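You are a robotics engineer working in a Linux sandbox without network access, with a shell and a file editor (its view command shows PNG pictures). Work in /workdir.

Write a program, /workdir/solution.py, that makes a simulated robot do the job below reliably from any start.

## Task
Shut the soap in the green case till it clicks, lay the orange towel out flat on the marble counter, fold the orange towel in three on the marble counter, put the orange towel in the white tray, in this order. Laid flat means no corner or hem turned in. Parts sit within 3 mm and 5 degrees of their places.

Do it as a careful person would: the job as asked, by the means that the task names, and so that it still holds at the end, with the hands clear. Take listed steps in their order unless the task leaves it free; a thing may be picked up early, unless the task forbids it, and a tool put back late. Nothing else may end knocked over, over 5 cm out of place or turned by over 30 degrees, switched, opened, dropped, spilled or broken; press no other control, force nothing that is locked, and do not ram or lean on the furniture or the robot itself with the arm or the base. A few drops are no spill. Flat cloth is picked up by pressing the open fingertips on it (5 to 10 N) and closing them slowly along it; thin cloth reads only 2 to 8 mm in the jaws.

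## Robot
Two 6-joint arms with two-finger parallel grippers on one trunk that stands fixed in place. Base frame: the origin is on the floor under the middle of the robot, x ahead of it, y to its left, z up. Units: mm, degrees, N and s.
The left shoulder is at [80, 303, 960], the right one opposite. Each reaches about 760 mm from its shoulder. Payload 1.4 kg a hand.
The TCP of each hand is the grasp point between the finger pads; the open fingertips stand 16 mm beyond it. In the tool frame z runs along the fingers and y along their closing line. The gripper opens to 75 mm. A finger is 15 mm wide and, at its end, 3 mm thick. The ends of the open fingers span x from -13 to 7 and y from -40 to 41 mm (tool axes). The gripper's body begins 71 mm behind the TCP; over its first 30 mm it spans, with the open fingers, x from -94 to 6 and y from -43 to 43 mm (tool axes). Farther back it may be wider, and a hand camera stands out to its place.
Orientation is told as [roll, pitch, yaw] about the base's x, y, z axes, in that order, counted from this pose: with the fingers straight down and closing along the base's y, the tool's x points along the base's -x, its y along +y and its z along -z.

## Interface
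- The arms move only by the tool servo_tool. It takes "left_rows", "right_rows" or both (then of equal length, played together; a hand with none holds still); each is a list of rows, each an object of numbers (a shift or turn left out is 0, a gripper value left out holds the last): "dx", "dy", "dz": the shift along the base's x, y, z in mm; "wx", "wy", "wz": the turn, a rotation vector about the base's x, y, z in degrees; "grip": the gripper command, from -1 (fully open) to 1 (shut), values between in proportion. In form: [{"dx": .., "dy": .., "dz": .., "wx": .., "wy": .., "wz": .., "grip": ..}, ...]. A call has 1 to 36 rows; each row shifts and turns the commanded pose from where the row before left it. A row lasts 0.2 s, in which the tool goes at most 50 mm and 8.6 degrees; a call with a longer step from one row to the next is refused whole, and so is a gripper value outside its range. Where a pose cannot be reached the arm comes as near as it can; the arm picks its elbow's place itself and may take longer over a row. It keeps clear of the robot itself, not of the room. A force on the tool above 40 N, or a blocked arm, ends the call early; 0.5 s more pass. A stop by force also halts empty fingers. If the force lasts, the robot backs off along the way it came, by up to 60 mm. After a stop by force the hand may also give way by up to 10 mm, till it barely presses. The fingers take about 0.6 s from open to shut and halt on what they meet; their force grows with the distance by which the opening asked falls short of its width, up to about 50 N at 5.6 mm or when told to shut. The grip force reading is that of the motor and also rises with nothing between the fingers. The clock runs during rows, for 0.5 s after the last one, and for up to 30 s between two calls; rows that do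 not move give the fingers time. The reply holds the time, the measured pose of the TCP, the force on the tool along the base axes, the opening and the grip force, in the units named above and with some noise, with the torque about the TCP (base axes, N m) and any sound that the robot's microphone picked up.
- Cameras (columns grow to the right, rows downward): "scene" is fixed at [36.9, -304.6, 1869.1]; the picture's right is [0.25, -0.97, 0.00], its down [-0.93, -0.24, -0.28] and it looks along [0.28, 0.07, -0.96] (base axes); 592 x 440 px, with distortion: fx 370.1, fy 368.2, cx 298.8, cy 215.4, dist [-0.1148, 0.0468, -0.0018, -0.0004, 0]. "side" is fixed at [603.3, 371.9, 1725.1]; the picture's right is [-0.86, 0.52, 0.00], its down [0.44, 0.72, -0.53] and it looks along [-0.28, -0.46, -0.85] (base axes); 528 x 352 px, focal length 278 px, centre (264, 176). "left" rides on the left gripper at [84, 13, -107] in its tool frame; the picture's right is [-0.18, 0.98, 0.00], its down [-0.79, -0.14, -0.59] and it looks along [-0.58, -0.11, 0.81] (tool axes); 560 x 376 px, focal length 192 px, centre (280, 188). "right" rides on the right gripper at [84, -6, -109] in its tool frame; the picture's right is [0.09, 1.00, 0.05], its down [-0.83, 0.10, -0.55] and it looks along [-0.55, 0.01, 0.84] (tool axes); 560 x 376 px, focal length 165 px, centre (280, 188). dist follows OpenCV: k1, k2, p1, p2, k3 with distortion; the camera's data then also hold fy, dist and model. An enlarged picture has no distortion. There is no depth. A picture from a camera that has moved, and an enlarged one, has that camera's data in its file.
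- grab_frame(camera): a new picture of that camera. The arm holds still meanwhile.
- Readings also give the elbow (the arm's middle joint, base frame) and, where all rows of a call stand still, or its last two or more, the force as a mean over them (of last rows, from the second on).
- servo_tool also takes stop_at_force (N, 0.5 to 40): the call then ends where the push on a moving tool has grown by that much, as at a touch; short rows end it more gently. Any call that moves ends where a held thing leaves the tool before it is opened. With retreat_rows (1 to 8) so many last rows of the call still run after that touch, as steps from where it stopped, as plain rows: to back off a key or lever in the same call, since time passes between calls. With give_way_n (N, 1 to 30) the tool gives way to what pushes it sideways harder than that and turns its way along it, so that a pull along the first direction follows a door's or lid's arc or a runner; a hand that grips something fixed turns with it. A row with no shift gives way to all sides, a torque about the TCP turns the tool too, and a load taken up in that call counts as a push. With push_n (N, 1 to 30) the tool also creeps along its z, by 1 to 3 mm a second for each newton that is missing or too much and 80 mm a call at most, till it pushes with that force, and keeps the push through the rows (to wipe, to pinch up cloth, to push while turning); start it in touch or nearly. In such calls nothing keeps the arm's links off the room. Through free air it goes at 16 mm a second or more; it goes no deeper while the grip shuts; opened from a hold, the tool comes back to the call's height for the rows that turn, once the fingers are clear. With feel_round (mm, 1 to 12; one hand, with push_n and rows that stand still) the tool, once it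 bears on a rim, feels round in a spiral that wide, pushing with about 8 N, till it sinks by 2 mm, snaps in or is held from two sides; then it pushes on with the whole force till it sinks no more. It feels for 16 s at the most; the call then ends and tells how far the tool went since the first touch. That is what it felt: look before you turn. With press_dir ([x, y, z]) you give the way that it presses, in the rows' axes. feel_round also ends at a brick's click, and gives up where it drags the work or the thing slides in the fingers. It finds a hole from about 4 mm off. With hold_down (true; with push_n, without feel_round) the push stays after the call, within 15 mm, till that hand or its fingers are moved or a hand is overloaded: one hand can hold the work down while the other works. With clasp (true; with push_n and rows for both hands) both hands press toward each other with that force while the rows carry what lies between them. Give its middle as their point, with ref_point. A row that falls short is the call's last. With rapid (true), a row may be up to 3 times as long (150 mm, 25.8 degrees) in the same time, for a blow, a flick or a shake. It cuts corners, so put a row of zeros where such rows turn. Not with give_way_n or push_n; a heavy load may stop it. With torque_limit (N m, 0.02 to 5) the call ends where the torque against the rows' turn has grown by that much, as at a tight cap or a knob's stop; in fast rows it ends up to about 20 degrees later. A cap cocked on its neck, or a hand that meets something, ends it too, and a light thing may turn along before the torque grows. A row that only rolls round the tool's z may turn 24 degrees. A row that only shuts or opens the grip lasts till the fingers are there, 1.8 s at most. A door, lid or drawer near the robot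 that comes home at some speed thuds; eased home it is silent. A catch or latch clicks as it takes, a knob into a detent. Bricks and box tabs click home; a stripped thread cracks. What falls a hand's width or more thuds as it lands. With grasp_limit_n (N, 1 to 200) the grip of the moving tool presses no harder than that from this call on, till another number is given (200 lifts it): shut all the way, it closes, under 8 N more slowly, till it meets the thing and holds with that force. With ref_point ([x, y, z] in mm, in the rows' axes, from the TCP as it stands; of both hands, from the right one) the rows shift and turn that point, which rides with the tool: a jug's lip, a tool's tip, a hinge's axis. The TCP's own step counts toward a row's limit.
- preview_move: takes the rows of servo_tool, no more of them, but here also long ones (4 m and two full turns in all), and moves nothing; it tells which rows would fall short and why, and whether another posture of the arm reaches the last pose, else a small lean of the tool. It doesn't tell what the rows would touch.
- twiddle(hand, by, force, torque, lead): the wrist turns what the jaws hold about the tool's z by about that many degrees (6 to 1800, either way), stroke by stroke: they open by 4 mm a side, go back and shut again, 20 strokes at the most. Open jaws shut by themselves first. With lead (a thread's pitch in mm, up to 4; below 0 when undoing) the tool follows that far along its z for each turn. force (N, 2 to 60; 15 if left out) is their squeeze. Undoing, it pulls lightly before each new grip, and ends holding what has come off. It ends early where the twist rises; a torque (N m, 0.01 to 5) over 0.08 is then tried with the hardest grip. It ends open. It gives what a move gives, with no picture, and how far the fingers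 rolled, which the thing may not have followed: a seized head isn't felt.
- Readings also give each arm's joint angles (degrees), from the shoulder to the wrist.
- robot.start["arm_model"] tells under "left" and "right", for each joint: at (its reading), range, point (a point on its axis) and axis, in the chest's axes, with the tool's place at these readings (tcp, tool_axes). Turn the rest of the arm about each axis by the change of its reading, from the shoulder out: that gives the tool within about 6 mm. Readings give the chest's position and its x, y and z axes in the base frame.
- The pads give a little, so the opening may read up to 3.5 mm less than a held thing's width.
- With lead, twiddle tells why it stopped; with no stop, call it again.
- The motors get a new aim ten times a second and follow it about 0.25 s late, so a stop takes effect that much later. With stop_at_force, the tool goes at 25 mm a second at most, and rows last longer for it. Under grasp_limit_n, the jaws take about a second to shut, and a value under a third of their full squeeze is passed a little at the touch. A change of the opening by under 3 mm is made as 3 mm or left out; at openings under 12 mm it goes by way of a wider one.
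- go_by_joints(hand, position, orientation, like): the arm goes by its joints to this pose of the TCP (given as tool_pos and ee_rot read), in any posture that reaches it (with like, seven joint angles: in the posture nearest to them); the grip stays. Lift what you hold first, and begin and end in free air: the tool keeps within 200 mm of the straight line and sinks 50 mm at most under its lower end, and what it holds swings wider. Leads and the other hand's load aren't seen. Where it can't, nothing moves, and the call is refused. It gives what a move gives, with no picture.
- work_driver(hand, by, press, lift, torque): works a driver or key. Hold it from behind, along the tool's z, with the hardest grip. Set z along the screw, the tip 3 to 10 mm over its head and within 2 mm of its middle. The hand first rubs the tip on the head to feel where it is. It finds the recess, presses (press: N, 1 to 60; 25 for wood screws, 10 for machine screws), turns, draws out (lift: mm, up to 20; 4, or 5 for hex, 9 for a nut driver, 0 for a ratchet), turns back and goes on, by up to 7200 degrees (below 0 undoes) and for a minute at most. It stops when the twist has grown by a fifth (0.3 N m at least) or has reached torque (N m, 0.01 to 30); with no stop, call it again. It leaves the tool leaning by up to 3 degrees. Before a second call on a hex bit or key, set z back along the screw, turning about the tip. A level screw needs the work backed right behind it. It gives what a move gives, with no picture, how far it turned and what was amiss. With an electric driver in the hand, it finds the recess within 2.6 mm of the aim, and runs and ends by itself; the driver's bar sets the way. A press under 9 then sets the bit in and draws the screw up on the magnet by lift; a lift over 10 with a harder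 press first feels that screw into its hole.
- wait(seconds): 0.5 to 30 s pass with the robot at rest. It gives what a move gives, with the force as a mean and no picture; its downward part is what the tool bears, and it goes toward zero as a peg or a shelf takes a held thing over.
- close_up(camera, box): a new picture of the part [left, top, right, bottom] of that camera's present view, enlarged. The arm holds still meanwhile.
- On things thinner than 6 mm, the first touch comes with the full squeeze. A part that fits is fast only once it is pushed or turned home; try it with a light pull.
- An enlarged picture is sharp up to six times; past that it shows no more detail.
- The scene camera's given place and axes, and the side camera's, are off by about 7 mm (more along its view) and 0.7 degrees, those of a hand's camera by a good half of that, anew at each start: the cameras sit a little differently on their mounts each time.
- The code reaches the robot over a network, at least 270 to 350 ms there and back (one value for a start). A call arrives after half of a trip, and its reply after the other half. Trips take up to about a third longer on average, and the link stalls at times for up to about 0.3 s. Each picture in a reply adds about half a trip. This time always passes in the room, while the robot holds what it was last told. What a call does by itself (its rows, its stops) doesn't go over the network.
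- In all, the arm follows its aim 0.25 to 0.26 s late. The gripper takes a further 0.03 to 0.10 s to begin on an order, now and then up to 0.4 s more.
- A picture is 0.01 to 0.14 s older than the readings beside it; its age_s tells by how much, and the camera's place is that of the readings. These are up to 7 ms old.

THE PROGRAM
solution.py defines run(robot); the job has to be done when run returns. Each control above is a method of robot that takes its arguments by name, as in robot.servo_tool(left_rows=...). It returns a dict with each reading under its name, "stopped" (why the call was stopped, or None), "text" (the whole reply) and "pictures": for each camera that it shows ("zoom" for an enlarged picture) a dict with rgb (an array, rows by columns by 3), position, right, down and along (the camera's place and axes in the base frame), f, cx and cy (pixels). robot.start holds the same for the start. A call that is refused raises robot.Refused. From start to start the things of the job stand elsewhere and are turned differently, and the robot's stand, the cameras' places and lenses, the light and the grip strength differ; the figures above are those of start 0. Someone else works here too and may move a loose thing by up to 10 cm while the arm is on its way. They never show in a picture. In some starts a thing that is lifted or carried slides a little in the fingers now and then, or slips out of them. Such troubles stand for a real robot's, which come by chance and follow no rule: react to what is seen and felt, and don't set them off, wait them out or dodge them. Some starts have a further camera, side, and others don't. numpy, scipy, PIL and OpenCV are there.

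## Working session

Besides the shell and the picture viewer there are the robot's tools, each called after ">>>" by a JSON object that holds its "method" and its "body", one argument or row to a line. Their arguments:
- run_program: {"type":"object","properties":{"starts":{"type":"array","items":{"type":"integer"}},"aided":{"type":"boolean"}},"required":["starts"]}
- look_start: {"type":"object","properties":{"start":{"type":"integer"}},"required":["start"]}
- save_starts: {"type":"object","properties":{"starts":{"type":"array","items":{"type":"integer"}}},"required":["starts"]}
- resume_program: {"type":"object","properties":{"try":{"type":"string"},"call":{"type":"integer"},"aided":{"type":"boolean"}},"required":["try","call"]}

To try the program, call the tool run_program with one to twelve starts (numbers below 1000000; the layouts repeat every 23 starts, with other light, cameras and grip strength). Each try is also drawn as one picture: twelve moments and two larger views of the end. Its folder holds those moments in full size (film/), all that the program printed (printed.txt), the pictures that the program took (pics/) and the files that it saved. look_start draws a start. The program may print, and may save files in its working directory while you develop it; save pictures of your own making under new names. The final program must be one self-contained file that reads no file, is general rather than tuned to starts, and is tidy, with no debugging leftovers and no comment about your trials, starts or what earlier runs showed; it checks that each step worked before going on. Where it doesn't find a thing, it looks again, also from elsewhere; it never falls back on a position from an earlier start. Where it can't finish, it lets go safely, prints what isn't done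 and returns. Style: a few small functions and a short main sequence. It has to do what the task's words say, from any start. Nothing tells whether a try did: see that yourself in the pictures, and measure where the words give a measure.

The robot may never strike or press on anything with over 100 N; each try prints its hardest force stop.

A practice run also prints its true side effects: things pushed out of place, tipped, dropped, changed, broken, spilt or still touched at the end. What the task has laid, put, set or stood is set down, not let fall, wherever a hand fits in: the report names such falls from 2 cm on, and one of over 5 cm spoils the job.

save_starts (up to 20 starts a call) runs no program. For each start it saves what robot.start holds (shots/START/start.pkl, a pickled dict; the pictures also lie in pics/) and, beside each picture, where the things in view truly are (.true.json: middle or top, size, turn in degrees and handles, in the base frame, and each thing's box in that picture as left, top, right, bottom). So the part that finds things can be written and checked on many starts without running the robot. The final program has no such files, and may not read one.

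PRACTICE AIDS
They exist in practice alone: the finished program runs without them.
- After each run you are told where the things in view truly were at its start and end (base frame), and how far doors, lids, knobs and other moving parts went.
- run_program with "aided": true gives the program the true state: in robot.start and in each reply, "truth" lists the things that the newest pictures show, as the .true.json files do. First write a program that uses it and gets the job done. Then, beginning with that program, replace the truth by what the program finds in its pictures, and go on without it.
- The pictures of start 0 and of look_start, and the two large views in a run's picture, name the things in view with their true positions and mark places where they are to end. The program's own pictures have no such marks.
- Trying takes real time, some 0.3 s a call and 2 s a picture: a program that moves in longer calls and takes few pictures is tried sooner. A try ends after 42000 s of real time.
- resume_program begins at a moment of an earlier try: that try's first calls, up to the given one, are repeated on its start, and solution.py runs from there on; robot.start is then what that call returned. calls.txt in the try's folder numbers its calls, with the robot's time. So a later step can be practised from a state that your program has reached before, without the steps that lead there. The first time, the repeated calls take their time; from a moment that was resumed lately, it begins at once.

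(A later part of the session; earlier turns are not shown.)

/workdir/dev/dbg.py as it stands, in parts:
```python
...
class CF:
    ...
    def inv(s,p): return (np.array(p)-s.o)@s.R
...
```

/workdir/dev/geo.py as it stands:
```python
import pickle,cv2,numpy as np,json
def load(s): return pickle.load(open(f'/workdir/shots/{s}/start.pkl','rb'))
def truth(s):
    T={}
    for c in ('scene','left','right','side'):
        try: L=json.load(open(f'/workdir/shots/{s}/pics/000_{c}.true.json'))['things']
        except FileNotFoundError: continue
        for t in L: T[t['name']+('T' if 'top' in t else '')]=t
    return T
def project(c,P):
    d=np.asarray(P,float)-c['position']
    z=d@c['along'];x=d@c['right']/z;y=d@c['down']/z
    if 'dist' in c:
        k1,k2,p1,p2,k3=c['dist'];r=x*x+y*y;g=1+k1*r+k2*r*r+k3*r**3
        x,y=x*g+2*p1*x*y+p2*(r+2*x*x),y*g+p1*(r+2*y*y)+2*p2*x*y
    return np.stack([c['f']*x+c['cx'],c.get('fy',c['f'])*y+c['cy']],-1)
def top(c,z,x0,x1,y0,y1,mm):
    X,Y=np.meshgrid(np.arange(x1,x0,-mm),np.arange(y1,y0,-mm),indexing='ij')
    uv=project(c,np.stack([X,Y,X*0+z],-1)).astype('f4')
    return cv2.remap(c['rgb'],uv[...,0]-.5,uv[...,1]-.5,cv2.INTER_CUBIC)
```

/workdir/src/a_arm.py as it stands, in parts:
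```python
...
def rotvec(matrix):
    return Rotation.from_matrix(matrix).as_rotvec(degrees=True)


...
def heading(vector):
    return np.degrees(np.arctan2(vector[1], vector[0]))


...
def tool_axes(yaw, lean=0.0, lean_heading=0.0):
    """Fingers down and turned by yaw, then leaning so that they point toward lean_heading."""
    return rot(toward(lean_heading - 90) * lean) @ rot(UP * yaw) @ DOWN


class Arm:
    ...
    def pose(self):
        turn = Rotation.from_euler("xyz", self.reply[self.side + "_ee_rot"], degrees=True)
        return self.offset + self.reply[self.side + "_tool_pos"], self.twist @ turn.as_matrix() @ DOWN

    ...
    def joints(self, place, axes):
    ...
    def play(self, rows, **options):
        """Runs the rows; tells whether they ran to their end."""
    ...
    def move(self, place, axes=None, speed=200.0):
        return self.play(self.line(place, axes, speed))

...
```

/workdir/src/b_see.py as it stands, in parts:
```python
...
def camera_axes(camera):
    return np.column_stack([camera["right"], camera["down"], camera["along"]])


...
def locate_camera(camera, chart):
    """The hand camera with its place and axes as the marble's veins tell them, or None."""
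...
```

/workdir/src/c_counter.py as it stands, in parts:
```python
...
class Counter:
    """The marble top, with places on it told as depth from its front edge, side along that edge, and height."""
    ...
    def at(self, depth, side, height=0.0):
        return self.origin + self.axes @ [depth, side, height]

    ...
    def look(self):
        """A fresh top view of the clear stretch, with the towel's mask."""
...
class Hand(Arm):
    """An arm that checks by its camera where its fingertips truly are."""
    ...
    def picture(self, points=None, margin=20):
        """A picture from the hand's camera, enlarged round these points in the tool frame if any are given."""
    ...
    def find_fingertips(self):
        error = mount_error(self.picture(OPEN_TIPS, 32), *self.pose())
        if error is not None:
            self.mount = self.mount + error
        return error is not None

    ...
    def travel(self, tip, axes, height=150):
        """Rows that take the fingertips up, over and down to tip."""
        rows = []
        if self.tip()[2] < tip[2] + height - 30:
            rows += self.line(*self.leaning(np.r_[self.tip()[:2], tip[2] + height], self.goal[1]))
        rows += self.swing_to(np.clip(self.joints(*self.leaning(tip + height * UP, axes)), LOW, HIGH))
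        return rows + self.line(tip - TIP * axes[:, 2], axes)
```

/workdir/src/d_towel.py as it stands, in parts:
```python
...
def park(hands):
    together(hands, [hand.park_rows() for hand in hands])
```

View /workdir/v/a.png

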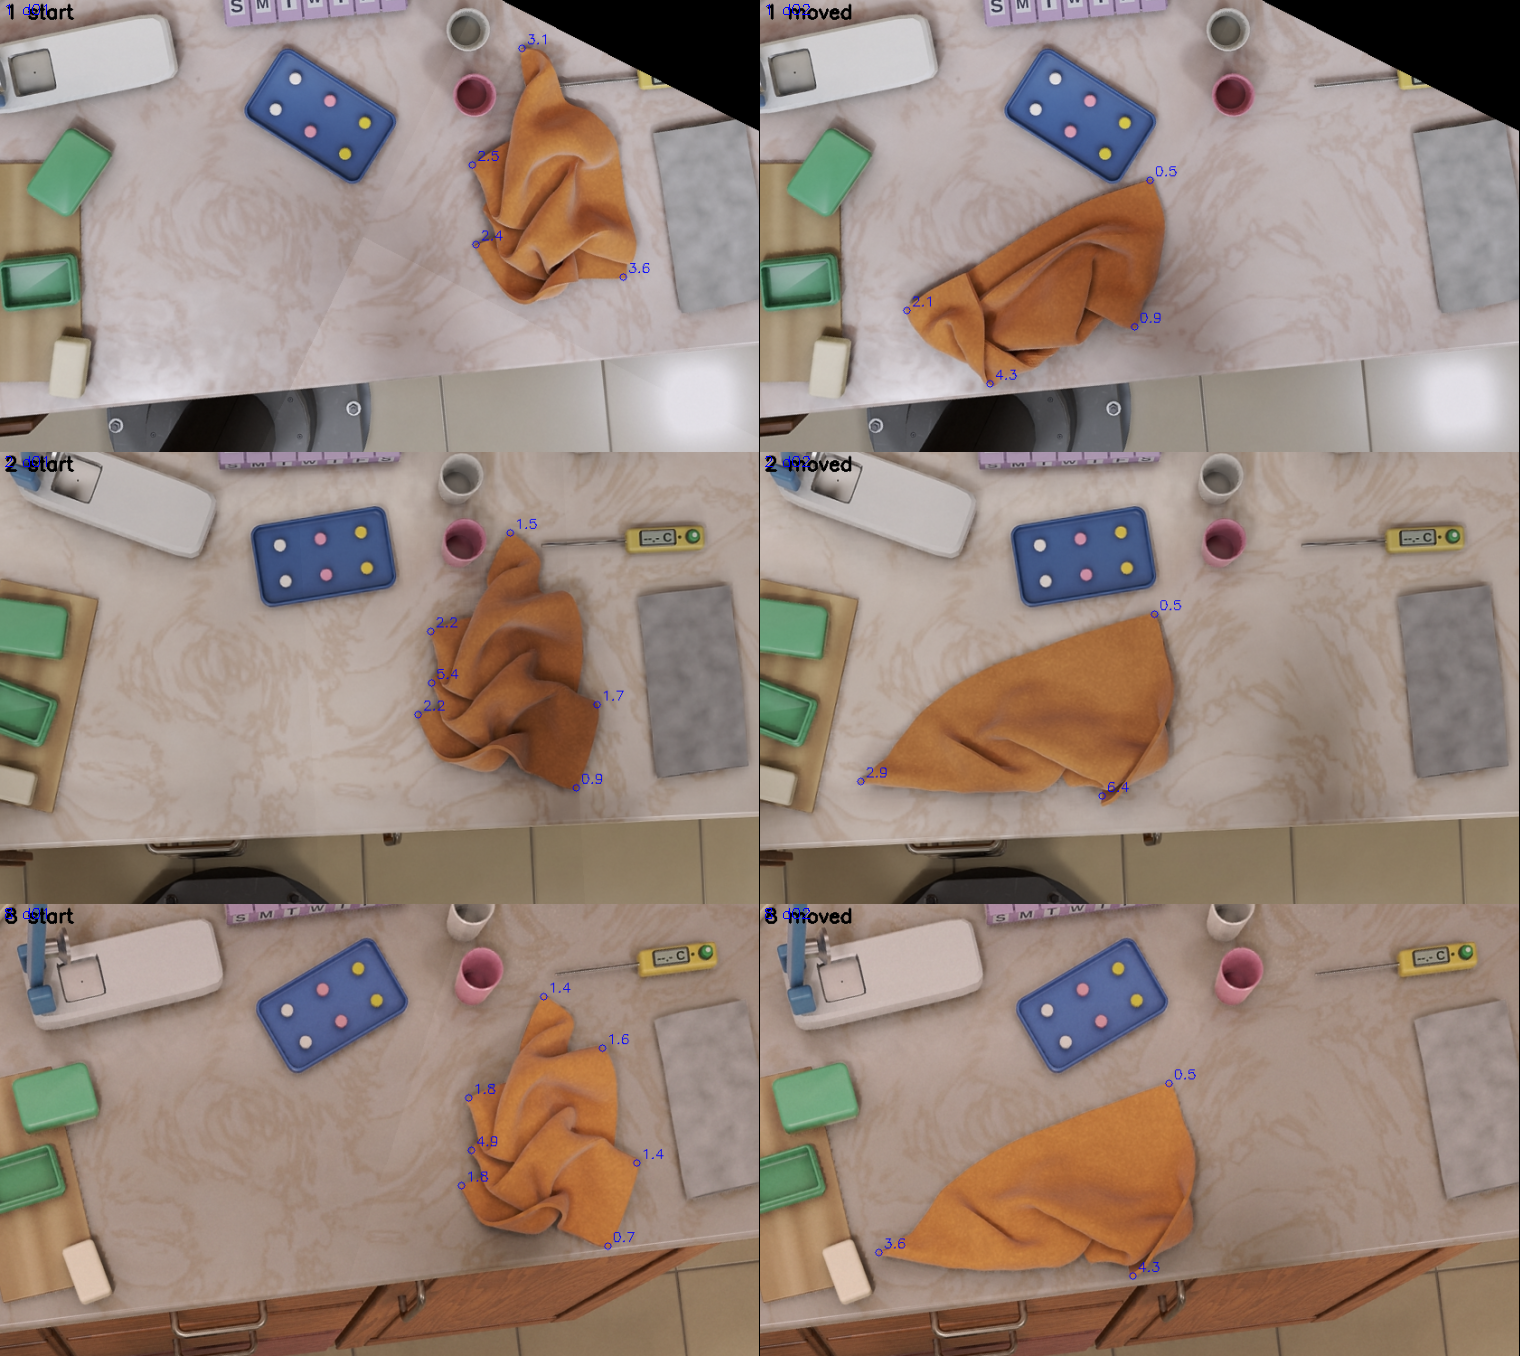

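```bash
cd /workdir && cp solution.py dev/exp_flat1.py && cat > solution.py <<'E'
import sys; sys.path[:0]=['/workdir/dev','/workdir/src']
from d_towel import *
from dbg import things,draw,snap,startno,pickle
def run(robot):
    H=L,R=Hand(robot,'left'),Hand(robot,'right');park(H)
    C=Counter(robot);C.look();ys=C.span[1]-45;D=dict(view=C.view,shots=[],tips=[])
    h=R
    h.play(h.travel(C.at(90,ys-170,60),tool_axes(C.yaw),60));D['tips'].append((h.picture(OPEN_TIPS,32),h.pose()));h.find_fingertips()
    p=C.at(110,ys-170,70);az=heading(p-h.base)
    def shot(tag): D['shots'].append((tag,h.pose(),h.picture(),h.reply['right_joint angles'],h.reply['right_contact_force']))
    for roll in(0,-100,100):
        for hd in(90,0):
            for l in(-20,-6,0,6,20,6,0,-6):
                h.move(p,tool_axes(az+roll,l,az+hd));shot((roll,hd,l))
        for z in(40,22,14,6,-4,-20,6,22,40):
            h.move(C.at(110,ys-170,z),tool_axes(az+roll),60);shot((roll,-1,z))
    pickle.dump(D,open('data.pkl','wb'))
E
cat > dev/t7.py <<'E'
import sys; sys.path[:0]=['/workdir/dev','/workdir/src']
from d_towel import *
import pickle,dbg
class Rb: pass
O=[]
for s in(1,5,9,11):
    D=pickle.load(open(f'runs/015_start{s}/data.pkl','rb'));rb=Rb();rb.start=pickle.load(open(f'shots/{s}/start.pkl','rb'));a=Arm(rb,'right');o=[]
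    for tag,(p,R),cam,q,F in D['shots']:
        c=locate_camera(cam,D['view'])
        if c is None: o.append(' '*33);continue
        Q=camera_axes(c)@np.linalg.inv(camera_axes(cam));p2=c['position']+Q@(p-cam['position']);Z=rot(UP*a.joints(p,R)[0])
        o.append('%5.1f%5.1f%5.1f  %4.0f%4.0f%4.0f%4.0f'%(*(rotvec(Q)@Z),*((p2-p)@Z),F[2]))
    O.append(o)
for t,*o in zip(D['shots'],*O): print('%4d%3d%4d'%t[0],'|'.join(o))
E
```

```text
(no output)
```

>>> {"method": "run_program", "body": {
  "starts": [1,5,9,11],
  "aided": true
}}

```text
start 1: the program ran to its end; ended at 157 s after 160 calls; force stops 2, the hardest at 44 N; side effects: none; picture: runs/015_start1/film.png
truly, at the start (base frame, mm): green soap case middle [397.0, 104.0, 773.0], turned 7.0 degrees; small soap cake middle [306.0, 69.0, 775.0], turned 83.0 degrees; soap case lid middle [517.0, 72.0, 772.0], turned -123.0 degrees; orange towel middle [493.0, -447.0, 776.0], its own corners [[440.0, -370.0, 761.0], [573.0, -432.0, 761.0], [657.0, -418.0, 764.0], [407.0, -536.0, 764.0]], 33% lying open; marble counter top [404.0, 146.0, 758.0], turned -84.0 degrees; white tray top [416.0, 310.0, 762.0], turned 5.0 degrees; white tray middle [416.0, 310.0, 770.0], turned 5.0 degrees; tablet middle [540.0, -227.0, 764.0], turned -32.0 degrees; tablet middle [564.0, -189.0, 764.0], turned -32.0 degrees; blue face flannel middle [534.0, 552.0, 763.0], its own corners [[514.0, 460.0, 761.0], [515.0, 462.0, 766.0], [483.0, 626.0, 766.0], [480.0, 626.0, 761.0]], 56% lying open; tablet counting tray middle [581.0, -199.0, 763.0], turned -122.0 degrees; tablet middle [574.0, -248.0, 764.0], turned -32.0 degrees; tablet middle [588.0, -151.0, 764.0], turned -32.0 degrees; tablet middle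 [598.0, -210.0, 764.0], turned -32.0 degrees; soap board middle [406.0, 117.0, 761.0], turned 1.0 degrees; comb middle [588.0, 367.0, 760.0], turned -86.0 degrees
truly, at the end (base frame, mm): green soap case middle [397.0, 104.0, 773.0], turned 7.0 degrees; small soap cake middle [306.0, 69.0, 775.0], turned 83.0 degrees; soap case lid middle [517.0, 72.0, 772.0], turned -123.0 degrees; orange towel middle [493.0, -447.0, 776.0], its own corners [[440.0, -370.0, 761.0], [573.0, -432.0, 761.0], [657.0, -418.0, 764.0], [407.0, -536.0, 764.0]], 33% lying open; marble counter top [404.0, 146.0, 758.0], turned -84.0 degrees; white tray top [416.0, 310.0, 762.0], turned 5.0 degrees; tablet middle [540.0, -227.0, 764.0], turned -32.0 degrees; tablet middle [564.0, -189.0, 764.0], turned -32.0 degrees; soap board middle [406.0, 117.0, 761.0], turned 1.0 degrees; top hearing drawer middle [458.0, -64.0, 576.0], slid to 0.0 (shut 0.0, open 380.0); tablet middle [588.0, -151.0, 764.0], turned -32.0 degrees; tablet counting tray middle [581.0, -199.0, 763.0], turned -122.0 degrees; tablet middle [574.0, -248.0, 764.0], turned -32.0 degrees; tablet middle [598.0, -210.0, 764.0], turned -32.0 degrees; tablet middle [622.0, -172.0, 764.0], turned -32.0 degrees; tablet crusher middle [635.0, 64.0, 791.0], turned 12.0 degrees
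truly, parts that move: top hearing drawer slides from 0 (shut) to 380 (open) mm: 0 at the start, 0 to 0 on the way, 0 at the end
stopped: stopped in row 2 (right hand): the force on the tool passed its limit at 40 N (the readings are from after the stop); the commanded pose is now the measured one
stopped: stopped in row 2 (right hand): the force on the tool passed its limit at 44 N (the readings are from after the stop); the commanded pose is now the measured one

start 5: the program ran to its end; ended at 142 s after 159 calls; force stops 1, the hardest at 41 N; side effects: none; picture: runs/015_start5/film.png
truly, at the start (base frame, mm): green soap case middle [463.0, 137.0, 782.0], turned 6.0 degrees; small soap cake middle [373.0, 161.0, 783.0], turned -124.0 degrees; soap case lid middle [558.0, 140.0, 782.0], turned -164.0 degrees; orange towel middle [446.0, -393.0, 785.0], its own corners [[384.0, -315.0, 769.0], [524.0, -375.0, 769.0], [597.0, -343.0, 774.0], [364.0, -482.0, 772.0]], 33% lying open; marble counter top [483.0, 144.0, 766.0], turned -92.0 degrees; white tray top [509.0, 324.0, 770.0], turned -4.0 degrees; white tray middle [509.0, 324.0, 779.0], turned -4.0 degrees; tablet counting tray middle [615.0, -221.0, 771.0], turned -46.0 degrees; soap board middle [478.0, 122.0, 769.0], turned -5.0 degrees; tablet middle [632.0, -267.0, 773.0], turned 44.0 degrees; tablet middle [660.0, -239.0, 773.0], turned 44.0 degrees; medicine cup middle [608.0, -392.0, 787.0], turned -2.0 degrees
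truly, at the end (base frame, mm): green soap case middle [463.0, 137.0, 782.0], turned 6.0 degrees; small soap cake middle [373.0, 161.0, 783.0], turned -124.0 degrees; soap case lid middle [558.0, 140.0, 782.0], turned -164.0 degrees; orange towel middle [446.0, -393.0, 785.0], its own corners [[384.0, -315.0, 769.0], [524.0, -375.0, 769.0], [597.0, -343.0, 774.0], [364.0, -482.0, 772.0]], 33% lying open; marble counter top [483.0, 144.0, 766.0], turned -92.0 degrees; white tray top [509.0, 324.0, 770.0], turned -4.0 degrees; tablet middle [569.0, -203.0, 773.0], turned 44.0 degrees; tablet middle [597.0, -175.0, 773.0], turned 44.0 degrees; top hearing drawer middle [470.0, -71.0, 584.0], slid to 35.8 (shut 0.0, open 380.0); tablet middle [600.0, -235.0, 773.0], turned 44.0 degrees; tablet counting tray middle [615.0, -221.0, 771.0], turned -46.0 degrees; tablet middle [629.0, -207.0, 773.0], turned 44.0 degrees; soap board middle [478.0, 122.0, 769.0], turned -5.0 degrees; tablet middle [632.0, -267.0, 773.0], turned 44.0 degrees; tablet middle [660.0, -239.0, 773.0], turned 44.0 degrees; medicine cup middle [608.0, -392.0, 787.0], turned -2.0 degrees
truly, parts that move: top hearing drawer slides from 0 (shut) to 380 (open) mm: 35.8 at the start, 35.8 to 35.8 on the way, 35.8 at the end; crusher lever turns from 0 (shut) to 80 (open) degrees: 80 at the start, 80 to 80 on the way, 80 at the end; monday lid turns from 0 (shut) to 115 (open) degrees: -0 at the start, -0 to -0 on the way, -0 at the end; tuesday lid turns from 0 (shut) to 115 (open) degrees: -0 at the start, -0 to -0 on the way, -0 at the end; sunday lid turns from 0 (shut) to 115 (open) degrees: -0 at the start, -0 to -0 on the way, -0 at the end
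stopped: stopped in row 1 (right hand): the force on the tool passed its limit at 41 N (the readings are from after the stop); the commanded pose is now the measured one

start 9: the program ran to its end; ended at 150 s after 160 calls; force stops 2, the hardest at 52 N; side effects: none; picture: runs/015_start9/film.png
truly, at the start (base frame, mm): green soap case middle [417.0, 57.0, 781.0], turned -83.0 degrees; small soap cake middle [336.0, 73.0, 783.0], turned 16.0 degrees; soap case lid middle [496.0, 115.0, 782.0], turned -173.0 degrees; orange towel middle [466.0, -431.0, 785.0], its own corners [[406.0, -355.0, 769.0], [543.0, -411.0, 769.0], [584.0, -390.0, 802.0], [386.0, -519.0, 772.0]], 31% lying open; marble counter top [424.0, 113.0, 766.0], turned -85.0 degrees; white tray top [427.0, 284.0, 770.0], turned 5.0 degrees; white tray middle [427.0, 284.0, 778.0], turned 5.0 degrees; blue face flannel middle [559.0, 517.0, 771.0], its own corners [[538.0, 426.0, 769.0], [538.0, 428.0, 775.0], [509.0, 593.0, 775.0], [506.0, 592.0, 769.0]], 56% lying open; tablet middle [599.0, -241.0, 773.0], turned 10.0 degrees; tablet middle [607.0, -286.0, 773.0], turned 10.0 degrees; tablet counting tray middle [618.0, -238.0, 771.0], turned -80.0 degrees; soap board middle [413.0, 105.0, 769.0], turned 7.0 degrees; tablet middle [630.0, -190.0, 773.0], turned 10.0 degrees; tablet middle [638.0, -234.0, 773.0], turned 10.0 degrees; medicine cup middle [620.0, -400.0, 786.0], turned 5.0 degrees; tablet middle [646.0, -278.0, 773.0], turned 10.0 degrees
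truly, at the end (base frame, mm): green soap case middle [417.0, 57.0, 781.0], turned -83.0 degrees; small soap cake middle [336.0, 73.0, 783.0], turned 16.0 degrees; soap case lid middle [496.0, 115.0, 782.0], turned -173.0 degrees; orange towel middle [466.0, -431.0, 785.0], its own corners [[406.0, -355.0, 769.0], [543.0, -411.0, 769.0], [584.0, -390.0, 802.0], [386.0, -519.0, 772.0]], 31% lying open; marble counter top [424.0, 113.0, 766.0], turned -85.0 degrees; white tray top [427.0, 284.0, 770.0], turned 5.0 degrees; top hearing drawer middle [423.0, -103.0, 584.0], slid to 52.7 (shut 0.0, open 380.0); tablet middle [591.0, -197.0, 773.0], turned 10.0 degrees; tablet middle [599.0, -241.0, 773.0], turned 10.0 degrees; soap board middle [413.0, 105.0, 769.0], turned 7.0 degrees; tablet counting tray middle [618.0, -238.0, 771.0], turned -80.0 degrees; tablet middle [630.0, -190.0, 773.0], turned 10.0 degrees; tablet middle [607.0, -286.0, 773.0], turned 10.0 degrees; tablet middle [638.0, -234.0, 773.0], turned 10.0 degrees; tablet middle [646.0, -278.0, 773.0], turned 10.0 degrees; tablet crusher middle [634.0, 37.0, 799.0], turned -10.0 degrees
truly, parts that move: top hearing drawer slides from 0 (shut) to 380 (open) mm: 52.7 at the start, 52.7 to 52.7 on the way, 52.7 at the end
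stopped: stopped in row 1 (right hand): the force on the tool passed its limit at 43 N (the readings are from after the stop); the commanded pose is now the measured one
stopped: stopped in row 2 (right hand): the force on the tool passed its limit at 52 N (the readings are from after the stop); the commanded pose is now the measured one

start 11: the program ran to its end; ended at 149 s after 160 calls; force stops 2, the hardest at 51 N; side effects: none; picture: runs/015_start11/film.png
truly, at the start (base frame, mm): green soap case middle [370.0, 134.0, 772.0], turned -100.0 degrees; small soap cake middle [291.0, 73.0, 773.0], turned -21.0 degrees; soap case lid middle [484.0, 92.0, 772.0], turned 112.0 degrees; orange towel middle [355.0, -433.0, 775.0], its own corners [[333.0, -338.0, 759.0], [433.0, -447.0, 759.0], [507.0, -483.0, 764.0], [218.0, -488.0, 762.0]], 35% lying open; marble counter top [395.0, 137.0, 757.0], turned -93.0 degrees; white tray top [432.0, 288.0, 760.0], turned -1.0 degrees; white tray middle [432.0, 288.0, 769.0], turned -1.0 degrees; tablet counting tray middle [520.0, -236.0, 761.0], turned -122.0 degrees; tablet middle [527.0, -187.0, 763.0], turned -32.0 degrees; medicine cup middle [518.0, -399.0, 777.0], turned -3.0 degrees; medicine cup middle [588.0, -402.0, 777.0], turned -3.0 degrees; blue face flannel middle [586.0, 519.0, 762.0], its own corners [[552.0, 431.0, 759.0], [553.0, 433.0, 765.0], [547.0, 600.0, 765.0], [543.0, 600.0, 759.0]], 56% lying open; wednesday lid middle [644.0, -244.0, 780.0], turned to -0.0 degrees (shut 0.0, open 115.0); thursday lid middle [643.0, -272.0, 780.0], turned to -0.0 degrees (shut 0.0, open 115.0); tuesday lid middle [645.0, -216.0, 780.0], turned to -0.0 degrees (shut 0.0, open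 115.0); friday lid middle [641.0, -300.0, 780.0], turned to -0.0 degrees (shut 0.0, open 115.0)
truly, at the end (base frame, mm): green soap case middle [370.0, 134.0, 772.0], turned -100.0 degrees; small soap cake middle [291.0, 73.0, 773.0], turned -21.0 degrees; soap case lid middle [484.0, 92.0, 772.0], turned 112.0 degrees; orange towel middle [355.0, -433.0, 775.0], its own corners [[333.0, -338.0, 759.0], [433.0, -447.0, 759.0], [507.0, -483.0, 764.0], [218.0, -488.0, 762.0]], 35% lying open; marble counter top [395.0, 137.0, 757.0], turned -93.0 degrees; white tray top [432.0, 288.0, 760.0], turned -1.0 degrees; tablet middle [479.0, -264.0, 763.0], turned -32.0 degrees; tablet middle [503.0, -226.0, 763.0], turned -32.0 degrees; soap board middle [382.0, 84.0, 759.0], turned -7.0 degrees; tablet middle [527.0, -187.0, 763.0], turned -32.0 degrees; tablet counting tray middle [520.0, -236.0, 761.0], turned -122.0 degrees; top hearing drawer middle [418.0, -79.0, 574.0], slid to 0.0 (shut 0.0, open 380.0); tablet middle [513.0, -285.0, 763.0], turned -32.0 degrees; tablet middle [537.0, -247.0, 763.0], turned -32.0 degrees; tablet middle [561.0, -208.0, 763.0], turned -32.0 degrees; medicine cup middle [518.0, -399.0, 777.0], turned -3.0 degrees
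truly, parts that move: wednesday lid turns from 0 (shut) to 115 (open) degrees: -0 at the start, -0 to -0 on the way, -0 at the end; thursday lid turns from 0 (shut) to 115 (open) degrees: -0 at the start, -0 to -0 on the way, -0 at the end; tuesday lid turns from 0 (shut) to 115 (open) degrees: -0 at the start, -0 to -0 on the way, -0 at the end; friday lid turns from 0 (shut) to 115 (open) degrees: -0 at the start, -0 to -0 on the way, -0 at the end; top hearing drawer slides from 0 (shut) to 380 (open) mm: 0 at the start, 0 to 0 on the way, 0 at the end; monday lid turns from 0 (shut) to 115 (open) degrees: -0 at the start, -0 to -0 on the way, -0 at the end; sunday lid turns from 0 (shut) to 115 (open) degrees: -0 at the start, -0 to -0 on the way, -0 at the end
stopped: stopped in row 1 (right hand): the force on the tool passed its limit at 42 N (the readings are from after the stop); the commanded pose is now the measured one
stopped: stopped in row 2 (right hand): the force on the tool passed its limit at 51 N (the readings are from after the stop); the commanded pose is now the measured one
```

```bash
cd /workdir && python dev/t7.py
```

```text
   0 90 -20   0.9  6.5  5.1    -3 -15  14   1|  0.0  2.7  1.7   -13 -20   5   1| -1.1 -1.8 -2.8     1 -13  -5  -0|  0.3  1.9 -2.0    -5   1  12   1
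   0 90  -6   0.4  5.2  6.0    -2 -12  12  -1| -0.3  2.5  2.1   -13 -21   4   0| -1.1 -0.9 -2.7     2 -11  -7  -0|  0.3  2.4 -1.6    -5   2  12  -1
   0 90   0   0.3  4.4  6.0    -2 -13  11  -2| -0.3  2.4  2.1   -12 -22   4  -2| -1.1 -0.7 -2.7     2 -10  -8  -1|  0.2  2.4 -1.6    -5   2  12  -1
   0 90   6   0.3  3.6  6.0    -0 -13  11  -0| -0.4  1.9  2.1   -11 -22   3  -0| -1.2 -0.4 -2.6     3 -10  -7   1|  0.1  2.3 -1.6    -5   1  13   0
   0 90  20   0.5  1.7  5.6     1 -11  10  -1| -0.3  1.2  2.0    -8 -23   2   0| -1.3 -0.1 -2.3     4  -8  -9  -0|  0.1  2.4 -1.5    -4   0  14  -3
   0 90   6   0.5  3.7  5.7    -2 -14  10  -1| -0.1  2.0  1.9   -11 -23   3  -2| -1.0 -0.3 -2.8     2 -11  -8  -1|  0.3  2.5 -1.7    -6   0  13  -1
   0 90   0   0.5  4.4  5.7    -2 -14  11  -0| -0.1  2.2  1.9   -12 -22   3  -2| -1.0 -0.6 -2.8     2 -11  -8  -2|  0.4  2.5 -1.8    -6   0  13   1
   0 90  -6   0.6  4.9  5.7    -2 -15  12   1| -0.1  2.3  1.9   -12 -22   4   0| -0.9 -1.0 -2.8     2 -12  -7  -0|  0.4  2.1 -1.8    -5   1  13  -0
   0  0 -20   2.5  4.2  5.2     0 -13  17  -0|  0.2  1.8  2.0    -9 -22   5   0| -1.9 -1.2 -2.2     1 -10 -11  -0| -0.3  2.0 -1.7    -1   1  16   0
   0  0  -6   1.1  4.3  5.9    -1 -13  13  -1| -0.1  2.1  2.2   -10 -21   4  -1| -1.4 -0.8 -2.5     2 -10  -9  -1|  0.1  2.2 -1.6    -4   2  14  -0
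   0  0   0   0.3  4.5  6.0    -2 -13  11  -2| -0.3  2.3  2.0   -12 -22   3  -0| -1.1 -0.6 -2.7     2 -10  -7  -0|  0.2  2.5 -1.5    -6   2  13   0
   0  0   6  -0.4  4.5  6.0    -4 -13   9  -0| -0.5  2.3  2.0   -13 -21   2  -0| -0.8 -0.6 -2.8     2 -10  -6  -1|  0.3  2.6 -1.4    -7   2  11   0
   0  0  20  -1.9  4.7  5.9    -5 -13   4  -1| -1.0  2.4  2.0   -15 -21  -1  -1| -0.1 -0.5 -2.9     3 -11  -3  -0|  0.5  2.7 -1.3    -8   2   8  -1
   0  0   6  -0.4  4.4  6.0    -3 -13  10   0| -0.6  2.2  2.1   -13 -21   3  -0| -0.8 -0.7 -2.7     2 -10  -6   0|  0.3  2.4 -1.5    -6   1  12  -1
   0  0   0   0.3  4.1  5.9    -2 -13  12   0| -0.3  2.0  2.1   -11 -22   4   0| -1.0 -0.8 -2.7     3 -10  -7  -0|  0.2  2.1 -1.6    -5   1  13   0
   0  0  -6   1.1  4.0  5.9    -0 -13  14   0| -0.1  1.9  2.1   -10 -22   5   1| -1.4 -1.0 -2.5     3 -10  -9  -0|  0.1  2.1 -1.7    -3   1  14   0
   0 -1  40   0.4  4.4  6.0    -2 -13  11  -3| -0.3  2.1  2.1   -12 -22   3  -1| -1.1 -0.5 -2.6     2 -10  -7  -2|  0.2  2.4 -1.6    -5   1  13  -2
   0 -1  22   0.3  4.3  5.9    -2 -14  12   2| -0.3  2.2  2.1   -12 -22   4   2| -1.1 -0.6 -2.7     2 -11  -7   2|  0.2  2.4 -1.6    -5   1  14   4
   0 -1  14   0.4  4.3  6.0    -2 -14  12   2| -0.2  2.2  2.1   -12 -21   4   6| -1.1 -0.7 -2.8     2 -11  -7   5|  0.2  2.5 -1.6    -5   1  14   1
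   0 -1   6   0.3  4.4  5.9    -2 -13  13   6| -0.3  2.2  2.1   -12 -22   5   8| -1.1 -0.7 -2.8     2 -11  -7   9|  0.1  2.5 -1.6    -5   1  14   6
   0 -1  -4   0.3  4.4  6.0    -3 -14  14   9| -0.2  2.2  2.1   -12 -21   5  11| -1.0 -0.6 -2.7     2 -11  -6  13|  0.2  2.4 -1.6    -5   1  15  12
   0 -1 -20   0.3  4.3  6.0    -3 -14  15  15| -0.2  2.1  2.1   -12 -22   7  18| -0.9 -0.7 -2.9     2 -12  -5  22|  0.1  2.4 -1.6    -5   1  16  22
   0 -1   6   0.4  4.4  6.0    -3 -13  12  -0| -0.2  2.2  2.0   -12 -22   4   1| -1.0 -0.6 -2.8     2 -11  -7   3|  0.1  2.4 -1.5    -5   1  13  -1
   0 -1  22   0.4  4.3  6.0    -2 -13  11  -3| -0.1  2.1  2.0   -11 -23   3  -2| -1.0 -0.7 -2.8     2 -12  -8  -4|  0.1  2.2 -1.6    -5   1  12  -3
   0 -1  40   0.4  4.3  6.0    -2 -13  11  -4| -0.1  2.0  2.0   -11 -22   3  -3| -1.0 -0.7 -2.8     2 -11  -8  -3|  0.1  2.2 -1.6    -5   1  12  -4
-100 90 -20   0.8  6.5  5.5    -5  -2   6  -2| -0.7  2.2  2.0   -11 -15  -1  -3| -0.7 -1.9 -2.7    -9 -17  -4  -4|  0.9  1.7 -1.7    -1   4   9  -2
-100 90  -6   0.4  4.9  6.0    -5   0   9   2| -0.8  1.7  2.2   -10 -14   1   1| -0.9 -1.2 -2.7    -8 -16  -6   2|  0.7  2.2 -1.6    -1   5  11   2
-100 90   0   0.3  4.2  6.1    -5   0   9   0| -0.9  1.5  2.1    -9 -14   1   0| -0.9 -1.2 -2.6    -7 -16  -8  -0|  0.7  2.2 -1.5    -2   5  12   1
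-100 90   6   0.4  3.3  6.0    -3   0  11   1| -0.9  0.9  2.0    -8 -15   2   0| -0.9 -1.0 -2.6    -7 -16  -9   0|  0.7  2.2 -1.5    -1   5  13   0
-100 90  20   0.8  1.7  5.6    -1   1  13   1| -0.6  0.5  1.9    -5 -15   3   1| -1.1 -0.5 -2.4    -5 -14 -11   1|  0.7  2.4 -1.5     1   5  15  -0
-100 90   6   0.6  3.5  5.7    -4  -1   9  -1| -0.7  1.2  1.8    -8 -16   1  -1| -0.9 -0.8 -2.8    -7 -17  -9  -2|  0.9  2.3 -1.8    -1   4  12  -0
-100 90   0   0.5  4.3  5.8    -5  -1   9  -2| -0.7  1.6  1.9    -9 -16   1  -2| -0.7 -1.0 -2.9    -7 -17  -8  -0|  0.9  2.2 -1.7    -2   4  12  -0
-100 90  -6   0.6  4.9  5.8    -5  -1   8  -1| -0.7  1.8  1.9    -9 -15   1  -1| -0.7 -1.1 -2.9    -7 -17  -6  -1|  0.9  2.0 -1.7    -1   4  11  -1
-100  0 -20   2.6  4.2  5.3    -0   0  17   0| -0.0  1.1  2.3    -6 -14   4  -0| -1.8 -1.7 -2.1    -8 -16  -8   1|  0.2  1.6 -1.7     2   6  13  -1
-100  0  -6   1.1  4.2  5.9    -4   1  11  -2| -0.6  1.3  2.2    -8 -15   1  -1| -1.2 -1.0 -2.6    -7 -16  -8  -0|  0.6  2.1 -1.6    -1   5  12  -1
-100  0   0   0.3  4.3  6.0    -5   1   9  -1| -0.8  1.6  2.2    -9 -15   1  -1| -0.9 -1.1 -2.5    -7 -16  -8  -1|  0.7  2.2 -1.5    -2   5  11   0
-100  0   6  -0.4  4.3  6.2    -6   0   6  -1| -1.1  1.6  2.1   -10 -15  -1  -1| -0.6 -1.0 -2.7    -7 -16  -8  -1|  0.9  2.3 -1.4    -2   6  11  -1
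-100  0  20  -1.9  4.2  5.9    -6   1   0  -2| -1.6  1.7  1.8   -10 -14  -3  -2| -0.1 -0.9 -2.7    -5 -16  -8  -3|  1.1  2.5 -1.2    -3   5   9  -0
-100  0   6  -0.2  4.0  5.8    -5  -1   7   1| -0.9  1.5  1.8    -9 -16   1   3| -0.4 -1.0 -2.9    -6 -17  -7  -1|  0.9  2.2 -1.6    -2   5  11  -0
-100  0   0   0.5  4.0  5.8    -4  -2  10  -0| -0.7  1.3  1.9    -8 -16   1   1| -0.7 -1.2 -2.8    -7 -17  -7  -1|  1.0  1.9 -1.7    -1   4  12   0
-100  0  -6   1.2  3.9  5.7    -3  -1  12  -0| -0.4  1.1  2.0    -7 -16   2   0| -0.9 -1.4 -2.9    -7 -18  -8  -0|  0.8  2.0 -1.9     1   4  13   0
-100 -1  40   0.4  4.3  6.0    -5   0   9  -0| -0.8  1.4  2.2    -9 -15   0   1| -0.8 -0.9 -2.7    -7 -16  -8  -2|  0.7  2.2 -1.5    -2   5  12   2
-100 -1  22   0.3  4.3  6.0    -5   0  10   4| -0.9  1.4  2.1    -9 -15   1   3| -1.0 -1.1 -2.6    -7 -16  -8   3|  0.7  2.1 -1.5    -2   5  12   4
-100 -1  14   0.3  4.2  6.0    -5   0  10   5| -0.9  1.4  2.1    -9 -15   2   6| -1.1 -1.2 -2.6    -7 -16  -8   7|  0.8  2.1 -1.5    -1   5  12   3
-100 -1   6   0.4  4.3  6.0    -5  -0  11   7| -0.9  1.4  2.1    -9 -15   3  10| -0.9 -1.2 -2.7    -7 -16  -7  10|  0.6  2.1 -1.4    -2   5  12   7
-100 -1  -4   0.4  4.2  5.8    -4  -2  12  14| -0.8  1.4  2.0    -9 -16   4  14| -0.8 -1.3 -2.8    -7 -17  -7  15|  0.7  2.0 -1.6    -2   4  14  16
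-100 -1 -20   0.5  4.0  5.8    -5  -2  14  22| -0.7  1.2  1.9    -9 -16   5  23| -0.7 -1.3 -2.8    -7 -17  -6  27|  0.8  1.8 -1.7    -0   3  16  29
-100 -1   6   0.6  4.1  5.8    -5  -2  10   1| -0.6  1.4  1.9    -8 -16   2   3| -0.8 -1.0 -2.8    -7 -17  -7   4|  0.9  2.1 -1.7    -2   3  12  -0
-100 -1  22   0.7  4.0  5.8    -4  -2   9  -4| -0.6  1.4  1.9    -8 -16   1  -2| -0.8 -1.0 -2.9    -7 -17  -8  -3|  0.9  2.0 -1.7    -1   4  11  -3
-100 -1  40   0.6  3.9  5.7    -4  -1   9  -3| -0.6  1.3  1.9    -8 -16   0  -3| -0.7 -1.0 -2.9    -7 -17  -8  -3|  0.9  2.1 -1.7    -1   4  11  -2
 100 90 -20  -0.2  5.6  5.9    -5  -1   3  -2| -1.3  2.1  1.9   -11 -14  -2  -2| -0.6 -1.5 -2.8   -10 -15  -6  -1|  1.2  2.1 -1.5    -1   3   9  -0
 100 90  -6  -0.9  3.7  6.0    -4   1   5   2| -1.5  1.4  1.9    -9 -14  -1   2| -0.7 -0.9 -2.8    -8 -14  -8   0|  0.9  2.4 -1.3    -1   4  11   2
 100 90   0  -0.7  2.9  5.9    -3   1   6   3| -1.4  1.1  1.8    -8 -15  -0   2| -0.6 -0.5 -2.8    -8 -13  -9   1|  0.9  2.4 -1.3    -1   4  11   1
 100 90   6  -0.4  2.2  5.7    -2   1   8   2| -1.4  0.8  1.7    -7 -15  -0   1| -0.8 -0.3 -2.7    -7 -13 -10   1|  0.9  2.5 -1.4    -0   4  12   1
 100 90  20   0.2  0.7  5.0     1   2  11   1| -1.1  0.3  1.5    -4 -15   1   2| -1.0  0.1 -2.3    -7 -11 -12   3|  0.9  2.5 -1.4     2   4  14   2
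 100 90   6  -0.1  2.2  5.5    -2  -1   8  -5| -1.3  0.9  1.5    -7 -17  -0  -5| -0.8 -0.3 -2.9    -7 -15 -10  -3|  1.0  2.5 -1.6     0   3  12  -5
 100 90   0  -0.4  3.0  5.7    -3  -1   6  -4| -1.3  1.2  1.7    -8 -16  -1  -2| -0.7 -0.6 -2.9    -8 -15  -9  -4|  1.0  2.5 -1.6    -1   3  11  -1
 100 90  -6  -0.5  3.8  5.8    -3  -1   5  -2| -1.2  1.4  1.7    -9 -16  -1  -2| -0.6 -0.9 -3.0    -8 -15  -8  -4|  1.0  2.3 -1.5    -1   3  10  -3
 100  0 -20   1.7  2.8  5.6     1   1  14   2| -0.7  0.7  2.2    -5 -15   3   1| -1.6 -1.3 -2.3    -9 -14  -9   1|  0.6  2.0 -1.7     3   4  13  -0
 100  0  -6   0.1  3.2  5.9    -2   1   8  -3| -1.2  1.2  2.0    -8 -15   0  -0| -0.9 -0.7 -2.6    -9 -13  -9  -2|  0.8  2.4 -1.5    -0   4  12  -2
 100  0   0  -0.7  3.0  5.9    -3   1   5  -2| -1.4  1.2  1.8    -8 -15  -1  -3| -0.7 -0.7 -2.7    -8 -13  -9  -2|  0.9  2.5 -1.4    -1   4  11  -2
 100  0   6  -1.2  3.1  5.9    -3   1   3  -2| -1.6  1.2  1.7    -8 -15  -2  -2| -0.4 -0.5 -2.8    -7 -13  -9  -1|  1.0  2.5 -1.2    -2   4  10  -2
 100  0  20  -2.7  3.0  5.5    -3   1  -2  -5| -2.1  1.1  1.2    -7 -15  -5  -3|  0.2 -0.4 -2.7    -5 -13  -9  -3|  1.2  2.5 -0.9    -2   4   8  -2
 100  0   6  -1.2  2.7  5.7    -3   0   5   1| -1.5  1.1  1.5    -7 -16  -1   2| -0.4 -0.5 -3.1    -6 -15  -9   2|  1.1  2.4 -1.4    -1   3  11  -1
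 100  0   0  -0.6  2.8  5.6    -2  -1   7   2| -1.4  1.0  1.5    -7 -16  -0  -0| -0.6 -0.6 -3.0    -7 -15  -9  -0|  1.0  2.4 -1.6    -0   3  12   0
 100  0  -6   0.2  2.8  5.6    -1  -1   9  -1| -1.1  1.0  1.7    -7 -16   1  -2| -0.8 -0.8 -2.9    -8 -15  -9   4|  1.0  2.3 -1.7     1   3  12   0
 100 -1  40  -0.7  3.0  5.7    -3  -1   6   4| -1.4  1.1  1.6    -7 -16  -0   4| -0.6 -0.7 -2.9    -7 -15  -9   4|  1.0  2.4 -1.4    -1   4  11  -1
 100 -1  22  -0.7  3.0  5.8    -3  -1   6   3| -1.1  0.8  1.5    -7 -16   2  21| -0.2 -0.8 -3.0    -7 -15  -8  24|  1.1  2.3 -1.6     0   2  13  18
 100 -1  14  -1.2  4.3  5.7    -3  -4   4   7| -1.1  0.8  1.5    -6 -17   3  26| -0.2 -1.1 -3.0    -6 -14  -6  29|  1.3  2.2 -1.7     0   3  14  29
 100 -1   6  -1.2  4.3  5.6    -3  -4   5  17| -1.0  0.4  1.4    -5 -17   6  32| -0.5 -0.5 -2.9    -7 -14  -9   3|  1.0  2.3 -1.6     0   3  12   4
 100 -1  -4  -1.3  4.2  5.7    -3  -4   6  29| -1.3  0.9  1.5    -6 -17   1   3| -0.6 -1.2 -3.2    -8 -16  -7  25|  0.9  2.0 -1.6    -0   0  11  28
 100 -1 -20  -1.0  4.2  5.7    -4  -2   4   4| -1.6  1.0  1.5    -8 -18   2  29| -0.5 -1.0 -3.0    -8 -15  -7   3|  1.0  2.3 -1.5    -1   2  10   7
 100 -1   6  -1.0  5.1  5.7    -5  -5   5  18| -1.8  1.5  1.6    -9 -17  -2  -0| -0.9 -1.7 -2.9    -9 -17  -6  17|  0.7  2.1 -1.5    -1  -0  10  22
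 100 -1  22  -0.8  5.1  5.8    -5  -4   3  -6| -1.8  1.5  1.6   -10 -16  -3  -2| -0.8 -1.4 -2.9   -10 -15  -7  -5|  0.7  2.2 -1.5    -1   2   9  -4
 100 -1  40  -0.6  5.1  5.8    -5  -3   3  -4| -1.8  1.6  1.6    -9 -16  -2  -4| -0.8 -1.3 -2.9   -10 -15  -7  -3|  0.8  2.2 -1.4    -1   2   9  -5
```

```bash
cd /workdir && python - <<'E'
import sys; sys.path[:0]=['/workdir/dev','/workdir/src']
from d_towel import *
import pickle,dbg
for s in(1,11):
    D=pickle.load(open(f'runs/015_start{s}/data.pkl','rb'))
    for tag,(p,R),cam,q,F in D['shots'][41:47]+D['shots'][-10:]: print(tag,p,q,F)
E
tail -22 runs/015_start11/calls.txt; python dev/mont.py 'runs/015_start11/film/*' 3 520 -4,-3,-2 2>&1 | tail -1; cat dev/mont.py; ls runs/015_start11/film
```

```text
(-100, -1, 40) [ 389.6 -149.9  802.1] [17.6, 30.3, 0.0, 108.6, 41.6, 90.2, 92.9] [0.6, 1.0, -0.4]
(-100, -1, 22) [ 391.  -149.6  786.9] [17.5, 31.9, 0.0, 110.4, 37.3, 90.1, 92.9] [0.2, 1.7, 3.7]
(-100, -1, 14) [ 389.  -150.2  777.9] [17.6, 33.0, 0.0, 111.0, 36.0, 90.1, 92.9] [-1.6, 0.3, 5.1]
(-100, -1, 6) [ 389.1 -150.1  777.5] [17.6, 33.1, 0.0, 111.0, 35.8, 90.1, 92.9] [-0.9, 0.1, 6.6]
(-100, -1, -4) [ 389.2 -150.4  776. ] [17.3, 33.3, 0.0, 111.2, 35.4, 89.8, 92.7] [-7.7, -2.7, 14.1]
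(-100, -1, -20) [ 388.5 -148.8  774.5] [17.3, 33.6, 0.0, 111.2, 35.0, 89.0, 92.3] [-7.2, -5.5, 22.1]
(100, 0, -6) [ 348.3 -130.6  812.1] [17.6, 21.0, 0.0, 123.9, 33.2, 78.5, 108.7] [-4.0, -2.8, -0.6]
(100, -1, 40) [ 352.3 -127.5  789.6] [18.1, 21.4, 0.0, 132.1, 17.1, 78.7, 109.5] [1.2, 0.0, 4.0]
(100, -1, 22) [ 350.7 -127.8  782.5] [18.0, 22.7, 0.0, 132.5, 15.8, 78.5, 109.5] [0.4, -1.3, 2.6]
(100, -1, 14) [ 346.8 -121.4  787.5] [24.6, 18.3, 0.0, 135.7, 13.5, 88.8, 116.7] [2.9, -5.8, 6.8]
(100, -1, 6) [ 347.2 -121.3  786. ] [24.7, 18.5, 0.0, 135.8, 13.1, 88.9, 116.7] [3.0, -6.4, 16.7]
(100, -1, -4) [ 347.  -121.6  784.7] [24.7, 18.8, 0.0, 135.9, 12.7, 88.9, 116.8] [0.8, -8.5, 29.1]
(100, -1, -20) [ 343.3 -125.8  785.4] [24.0, 18.5, 0.0, 135.6, 14.8, 88.4, 116.2] [-0.9, -0.9, 4.2]
(100, -1, 6) [ 340.3 -116.5  785.7] [29.2, 18.5, 0.0, 133.7, 17.2, 95.5, 115.9] [-1.4, -5.6, 18.1]
(100, -1, 22) [ 334.  -115.3  787.9] [29.9, 17.9, 0.0, 133.6, 19.3, 95.4, 116.9] [6.5, 2.6, -5.9]
(100, -1, 40) [ 326.7 -118.9  803.3] [29.9, 14.3, 0.0, 133.3, 24.2, 95.1, 117.0] [0.7, -1.6, -3.7]
(-100, -1, 40) [ 329.1 -175.5  805.6] [16.3, 18.2, 0.0, 126.3, 35.8, 90.0, 91.6] [4.0, 1.7, 1.7]
(-100, -1, 22) [ 329.3 -176.4  784.8] [16.0, 21.8, 0.0, 127.5, 31.3, 89.8, 91.3] [-0.1, 0.1, 3.6]
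(-100, -1, 14) [ 329.1 -176.5  776.9] [16.0, 23.1, 0.0, 128.0, 29.4, 89.8, 91.3] [1.5, 0.9, 3.4]
(-100, -1, 6) [ 329.7 -176.3  774.2] [16.0, 23.6, 0.0, 128.1, 28.8, 89.8, 91.3] [-1.1, -0.3, 7.2]
(-100, -1, -4) [ 329.7 -176.   773.2] [15.7, 23.9, 0.0, 128.2, 28.4, 89.2, 90.9] [-5.3, -1.8, 16.5]
(-100, -1, -20) [ 328.9 -175.6  770.7] [15.6, 24.5, 0.0, 128.2, 28.1, 88.8, 90.9] [-7.6, -4.2, 29.1]
(100, 0, -6) [ 293.7 -158.1  812.8] [14.7, 10.1, 0.0, 139.5, 28.6, 77.2, 106.9] [-6.8, -0.5, 0.4]
(100, -1, 40) [ 297.5 -157.9  788.4] [14.7, 11.9, 0.0, 147.2, 12.0, 77.4, 107.1] [4.0, 0.9, -1.0]
(100, -1, 22) [ 292.9 -158.3  774.9] [14.4, 15.3, 0.0, 147.8, 9.3, 76.7, 107.1] [-1.0, -5.0, 18.3]
(100, -1, 14) [ 292.9 -159.5  773.3] [13.0, 16.4, 0.0, 147.8, 8.7, 74.8, 106.4] [-5.9, -11.3, 28.8]
(100, -1, 6) [ 289.6 -159.3  775.6] [12.4, 16.3, 0.0, 147.5, 10.3, 73.5, 105.9] [-1.5, -2.3, 4.5]
(100, -1, -4) [ 287.4 -144.7  780.5] [23.7, 9.4, 0.0, 152.1, 5.4, 86.1, 116.4] [-0.7, -14.3, 28.3]
(100, -1, -20) [ 284.5 -147.   781. ] [23.2, 9.1, 0.0, 151.9, 6.8, 85.7, 115.9] [0.2, -2.3, 6.7]
(100, -1, 6) [ 281.2 -136.8  782.4] [30.9, 8.3, 0.0, 149.9, 9.9, 94.5, 115.6] [0.2, -6.7, 21.6]
(100, -1, 22) [ 271.3 -137.5  788.5] [31.6, 5.4, 0.0, 150.7, 13.0, 94.0, 117.2] [3.5, 3.3, -4.2]
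(100, -1, 40) [ 264.6 -141.4  803.8] [31.6, 0.8, 0.0, 150.1, 19.0, 93.9, 117.3] [-0.6, 0.3, -4.9]
139 128.2 s servo_tool
140 128.6 s grab_frame
141 129.7 s servo_tool
142 130.1 s grab_frame
143 131.8 s servo_tool
144 132.1 s grab_frame
145 133.6 s servo_tool
146 133.9 s grab_frame
147 135.2 s servo_tool
148 135.5 s grab_frame
149 137.1 s servo_tool
150 137.4 s grab_frame
151 140.3 s servo_tool
152 140.7 s grab_frame
153 142.0 s servo_tool
154 142.3 s grab_frame
155 145.1 s servo_tool
156 145.4 s grab_frame
157 146.8 s servo_tool
158 147.1 s grab_frame
159 148.6 s servo_tool
160 149.0 s grab_frame
IndexError: too many indices for array: array is 1-dimensional, but 3 were indexed
import sys,glob,cv2,numpy as np
# usage: mont.py 'glob' cols width [indices]
f=sorted(glob.glob(sys.argv[1]));cols=int(sys.argv[2]);w=int(sys.argv[3])
if len(sys.argv)>4: f=eval('list(np.array(f)[%s])'%sys.argv[4])
ims=[]
h=None
for x in f:
    i=cv2.imread(x);h=h or int(w*i.shape[0]/i.shape[1]);s=min(w/i.shape[1],h/i.shape[0])
    i=cv2.resize(i,None,fx=s,fy=s,interpolation=cv2.INTER_AREA if s<1 else cv2.INTER_CUBIC)[:h,:w];o=np.zeros((h,w,3),'u1');o[:i.shape[0],:i.shape[1]]=i
    p=x.split('/');n=[q for q in p if 'start' in q];cv2.putText(o,(n[0].split('start')[1]+' ' if n else '')+p[-1][:-4],(3,14),0,.5,(255,0,0),1);ims.append(o)
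while len(ims)%cols: ims.append(ims[0]*0)
cv2.imwrite('/workdir/v/a.png',np.vstack([np.hstack(ims[i:i+cols]) for i in range(0,len(ims),cols)]));print(len(f))
00_0s.png
01_12s.png
02_30s.png
03_40s.png
04_52s.png
05_64s.png
06_80s.png
07_90s.png
08_103s.png
09_116s.png
10_137s.png
11_149s.png
```

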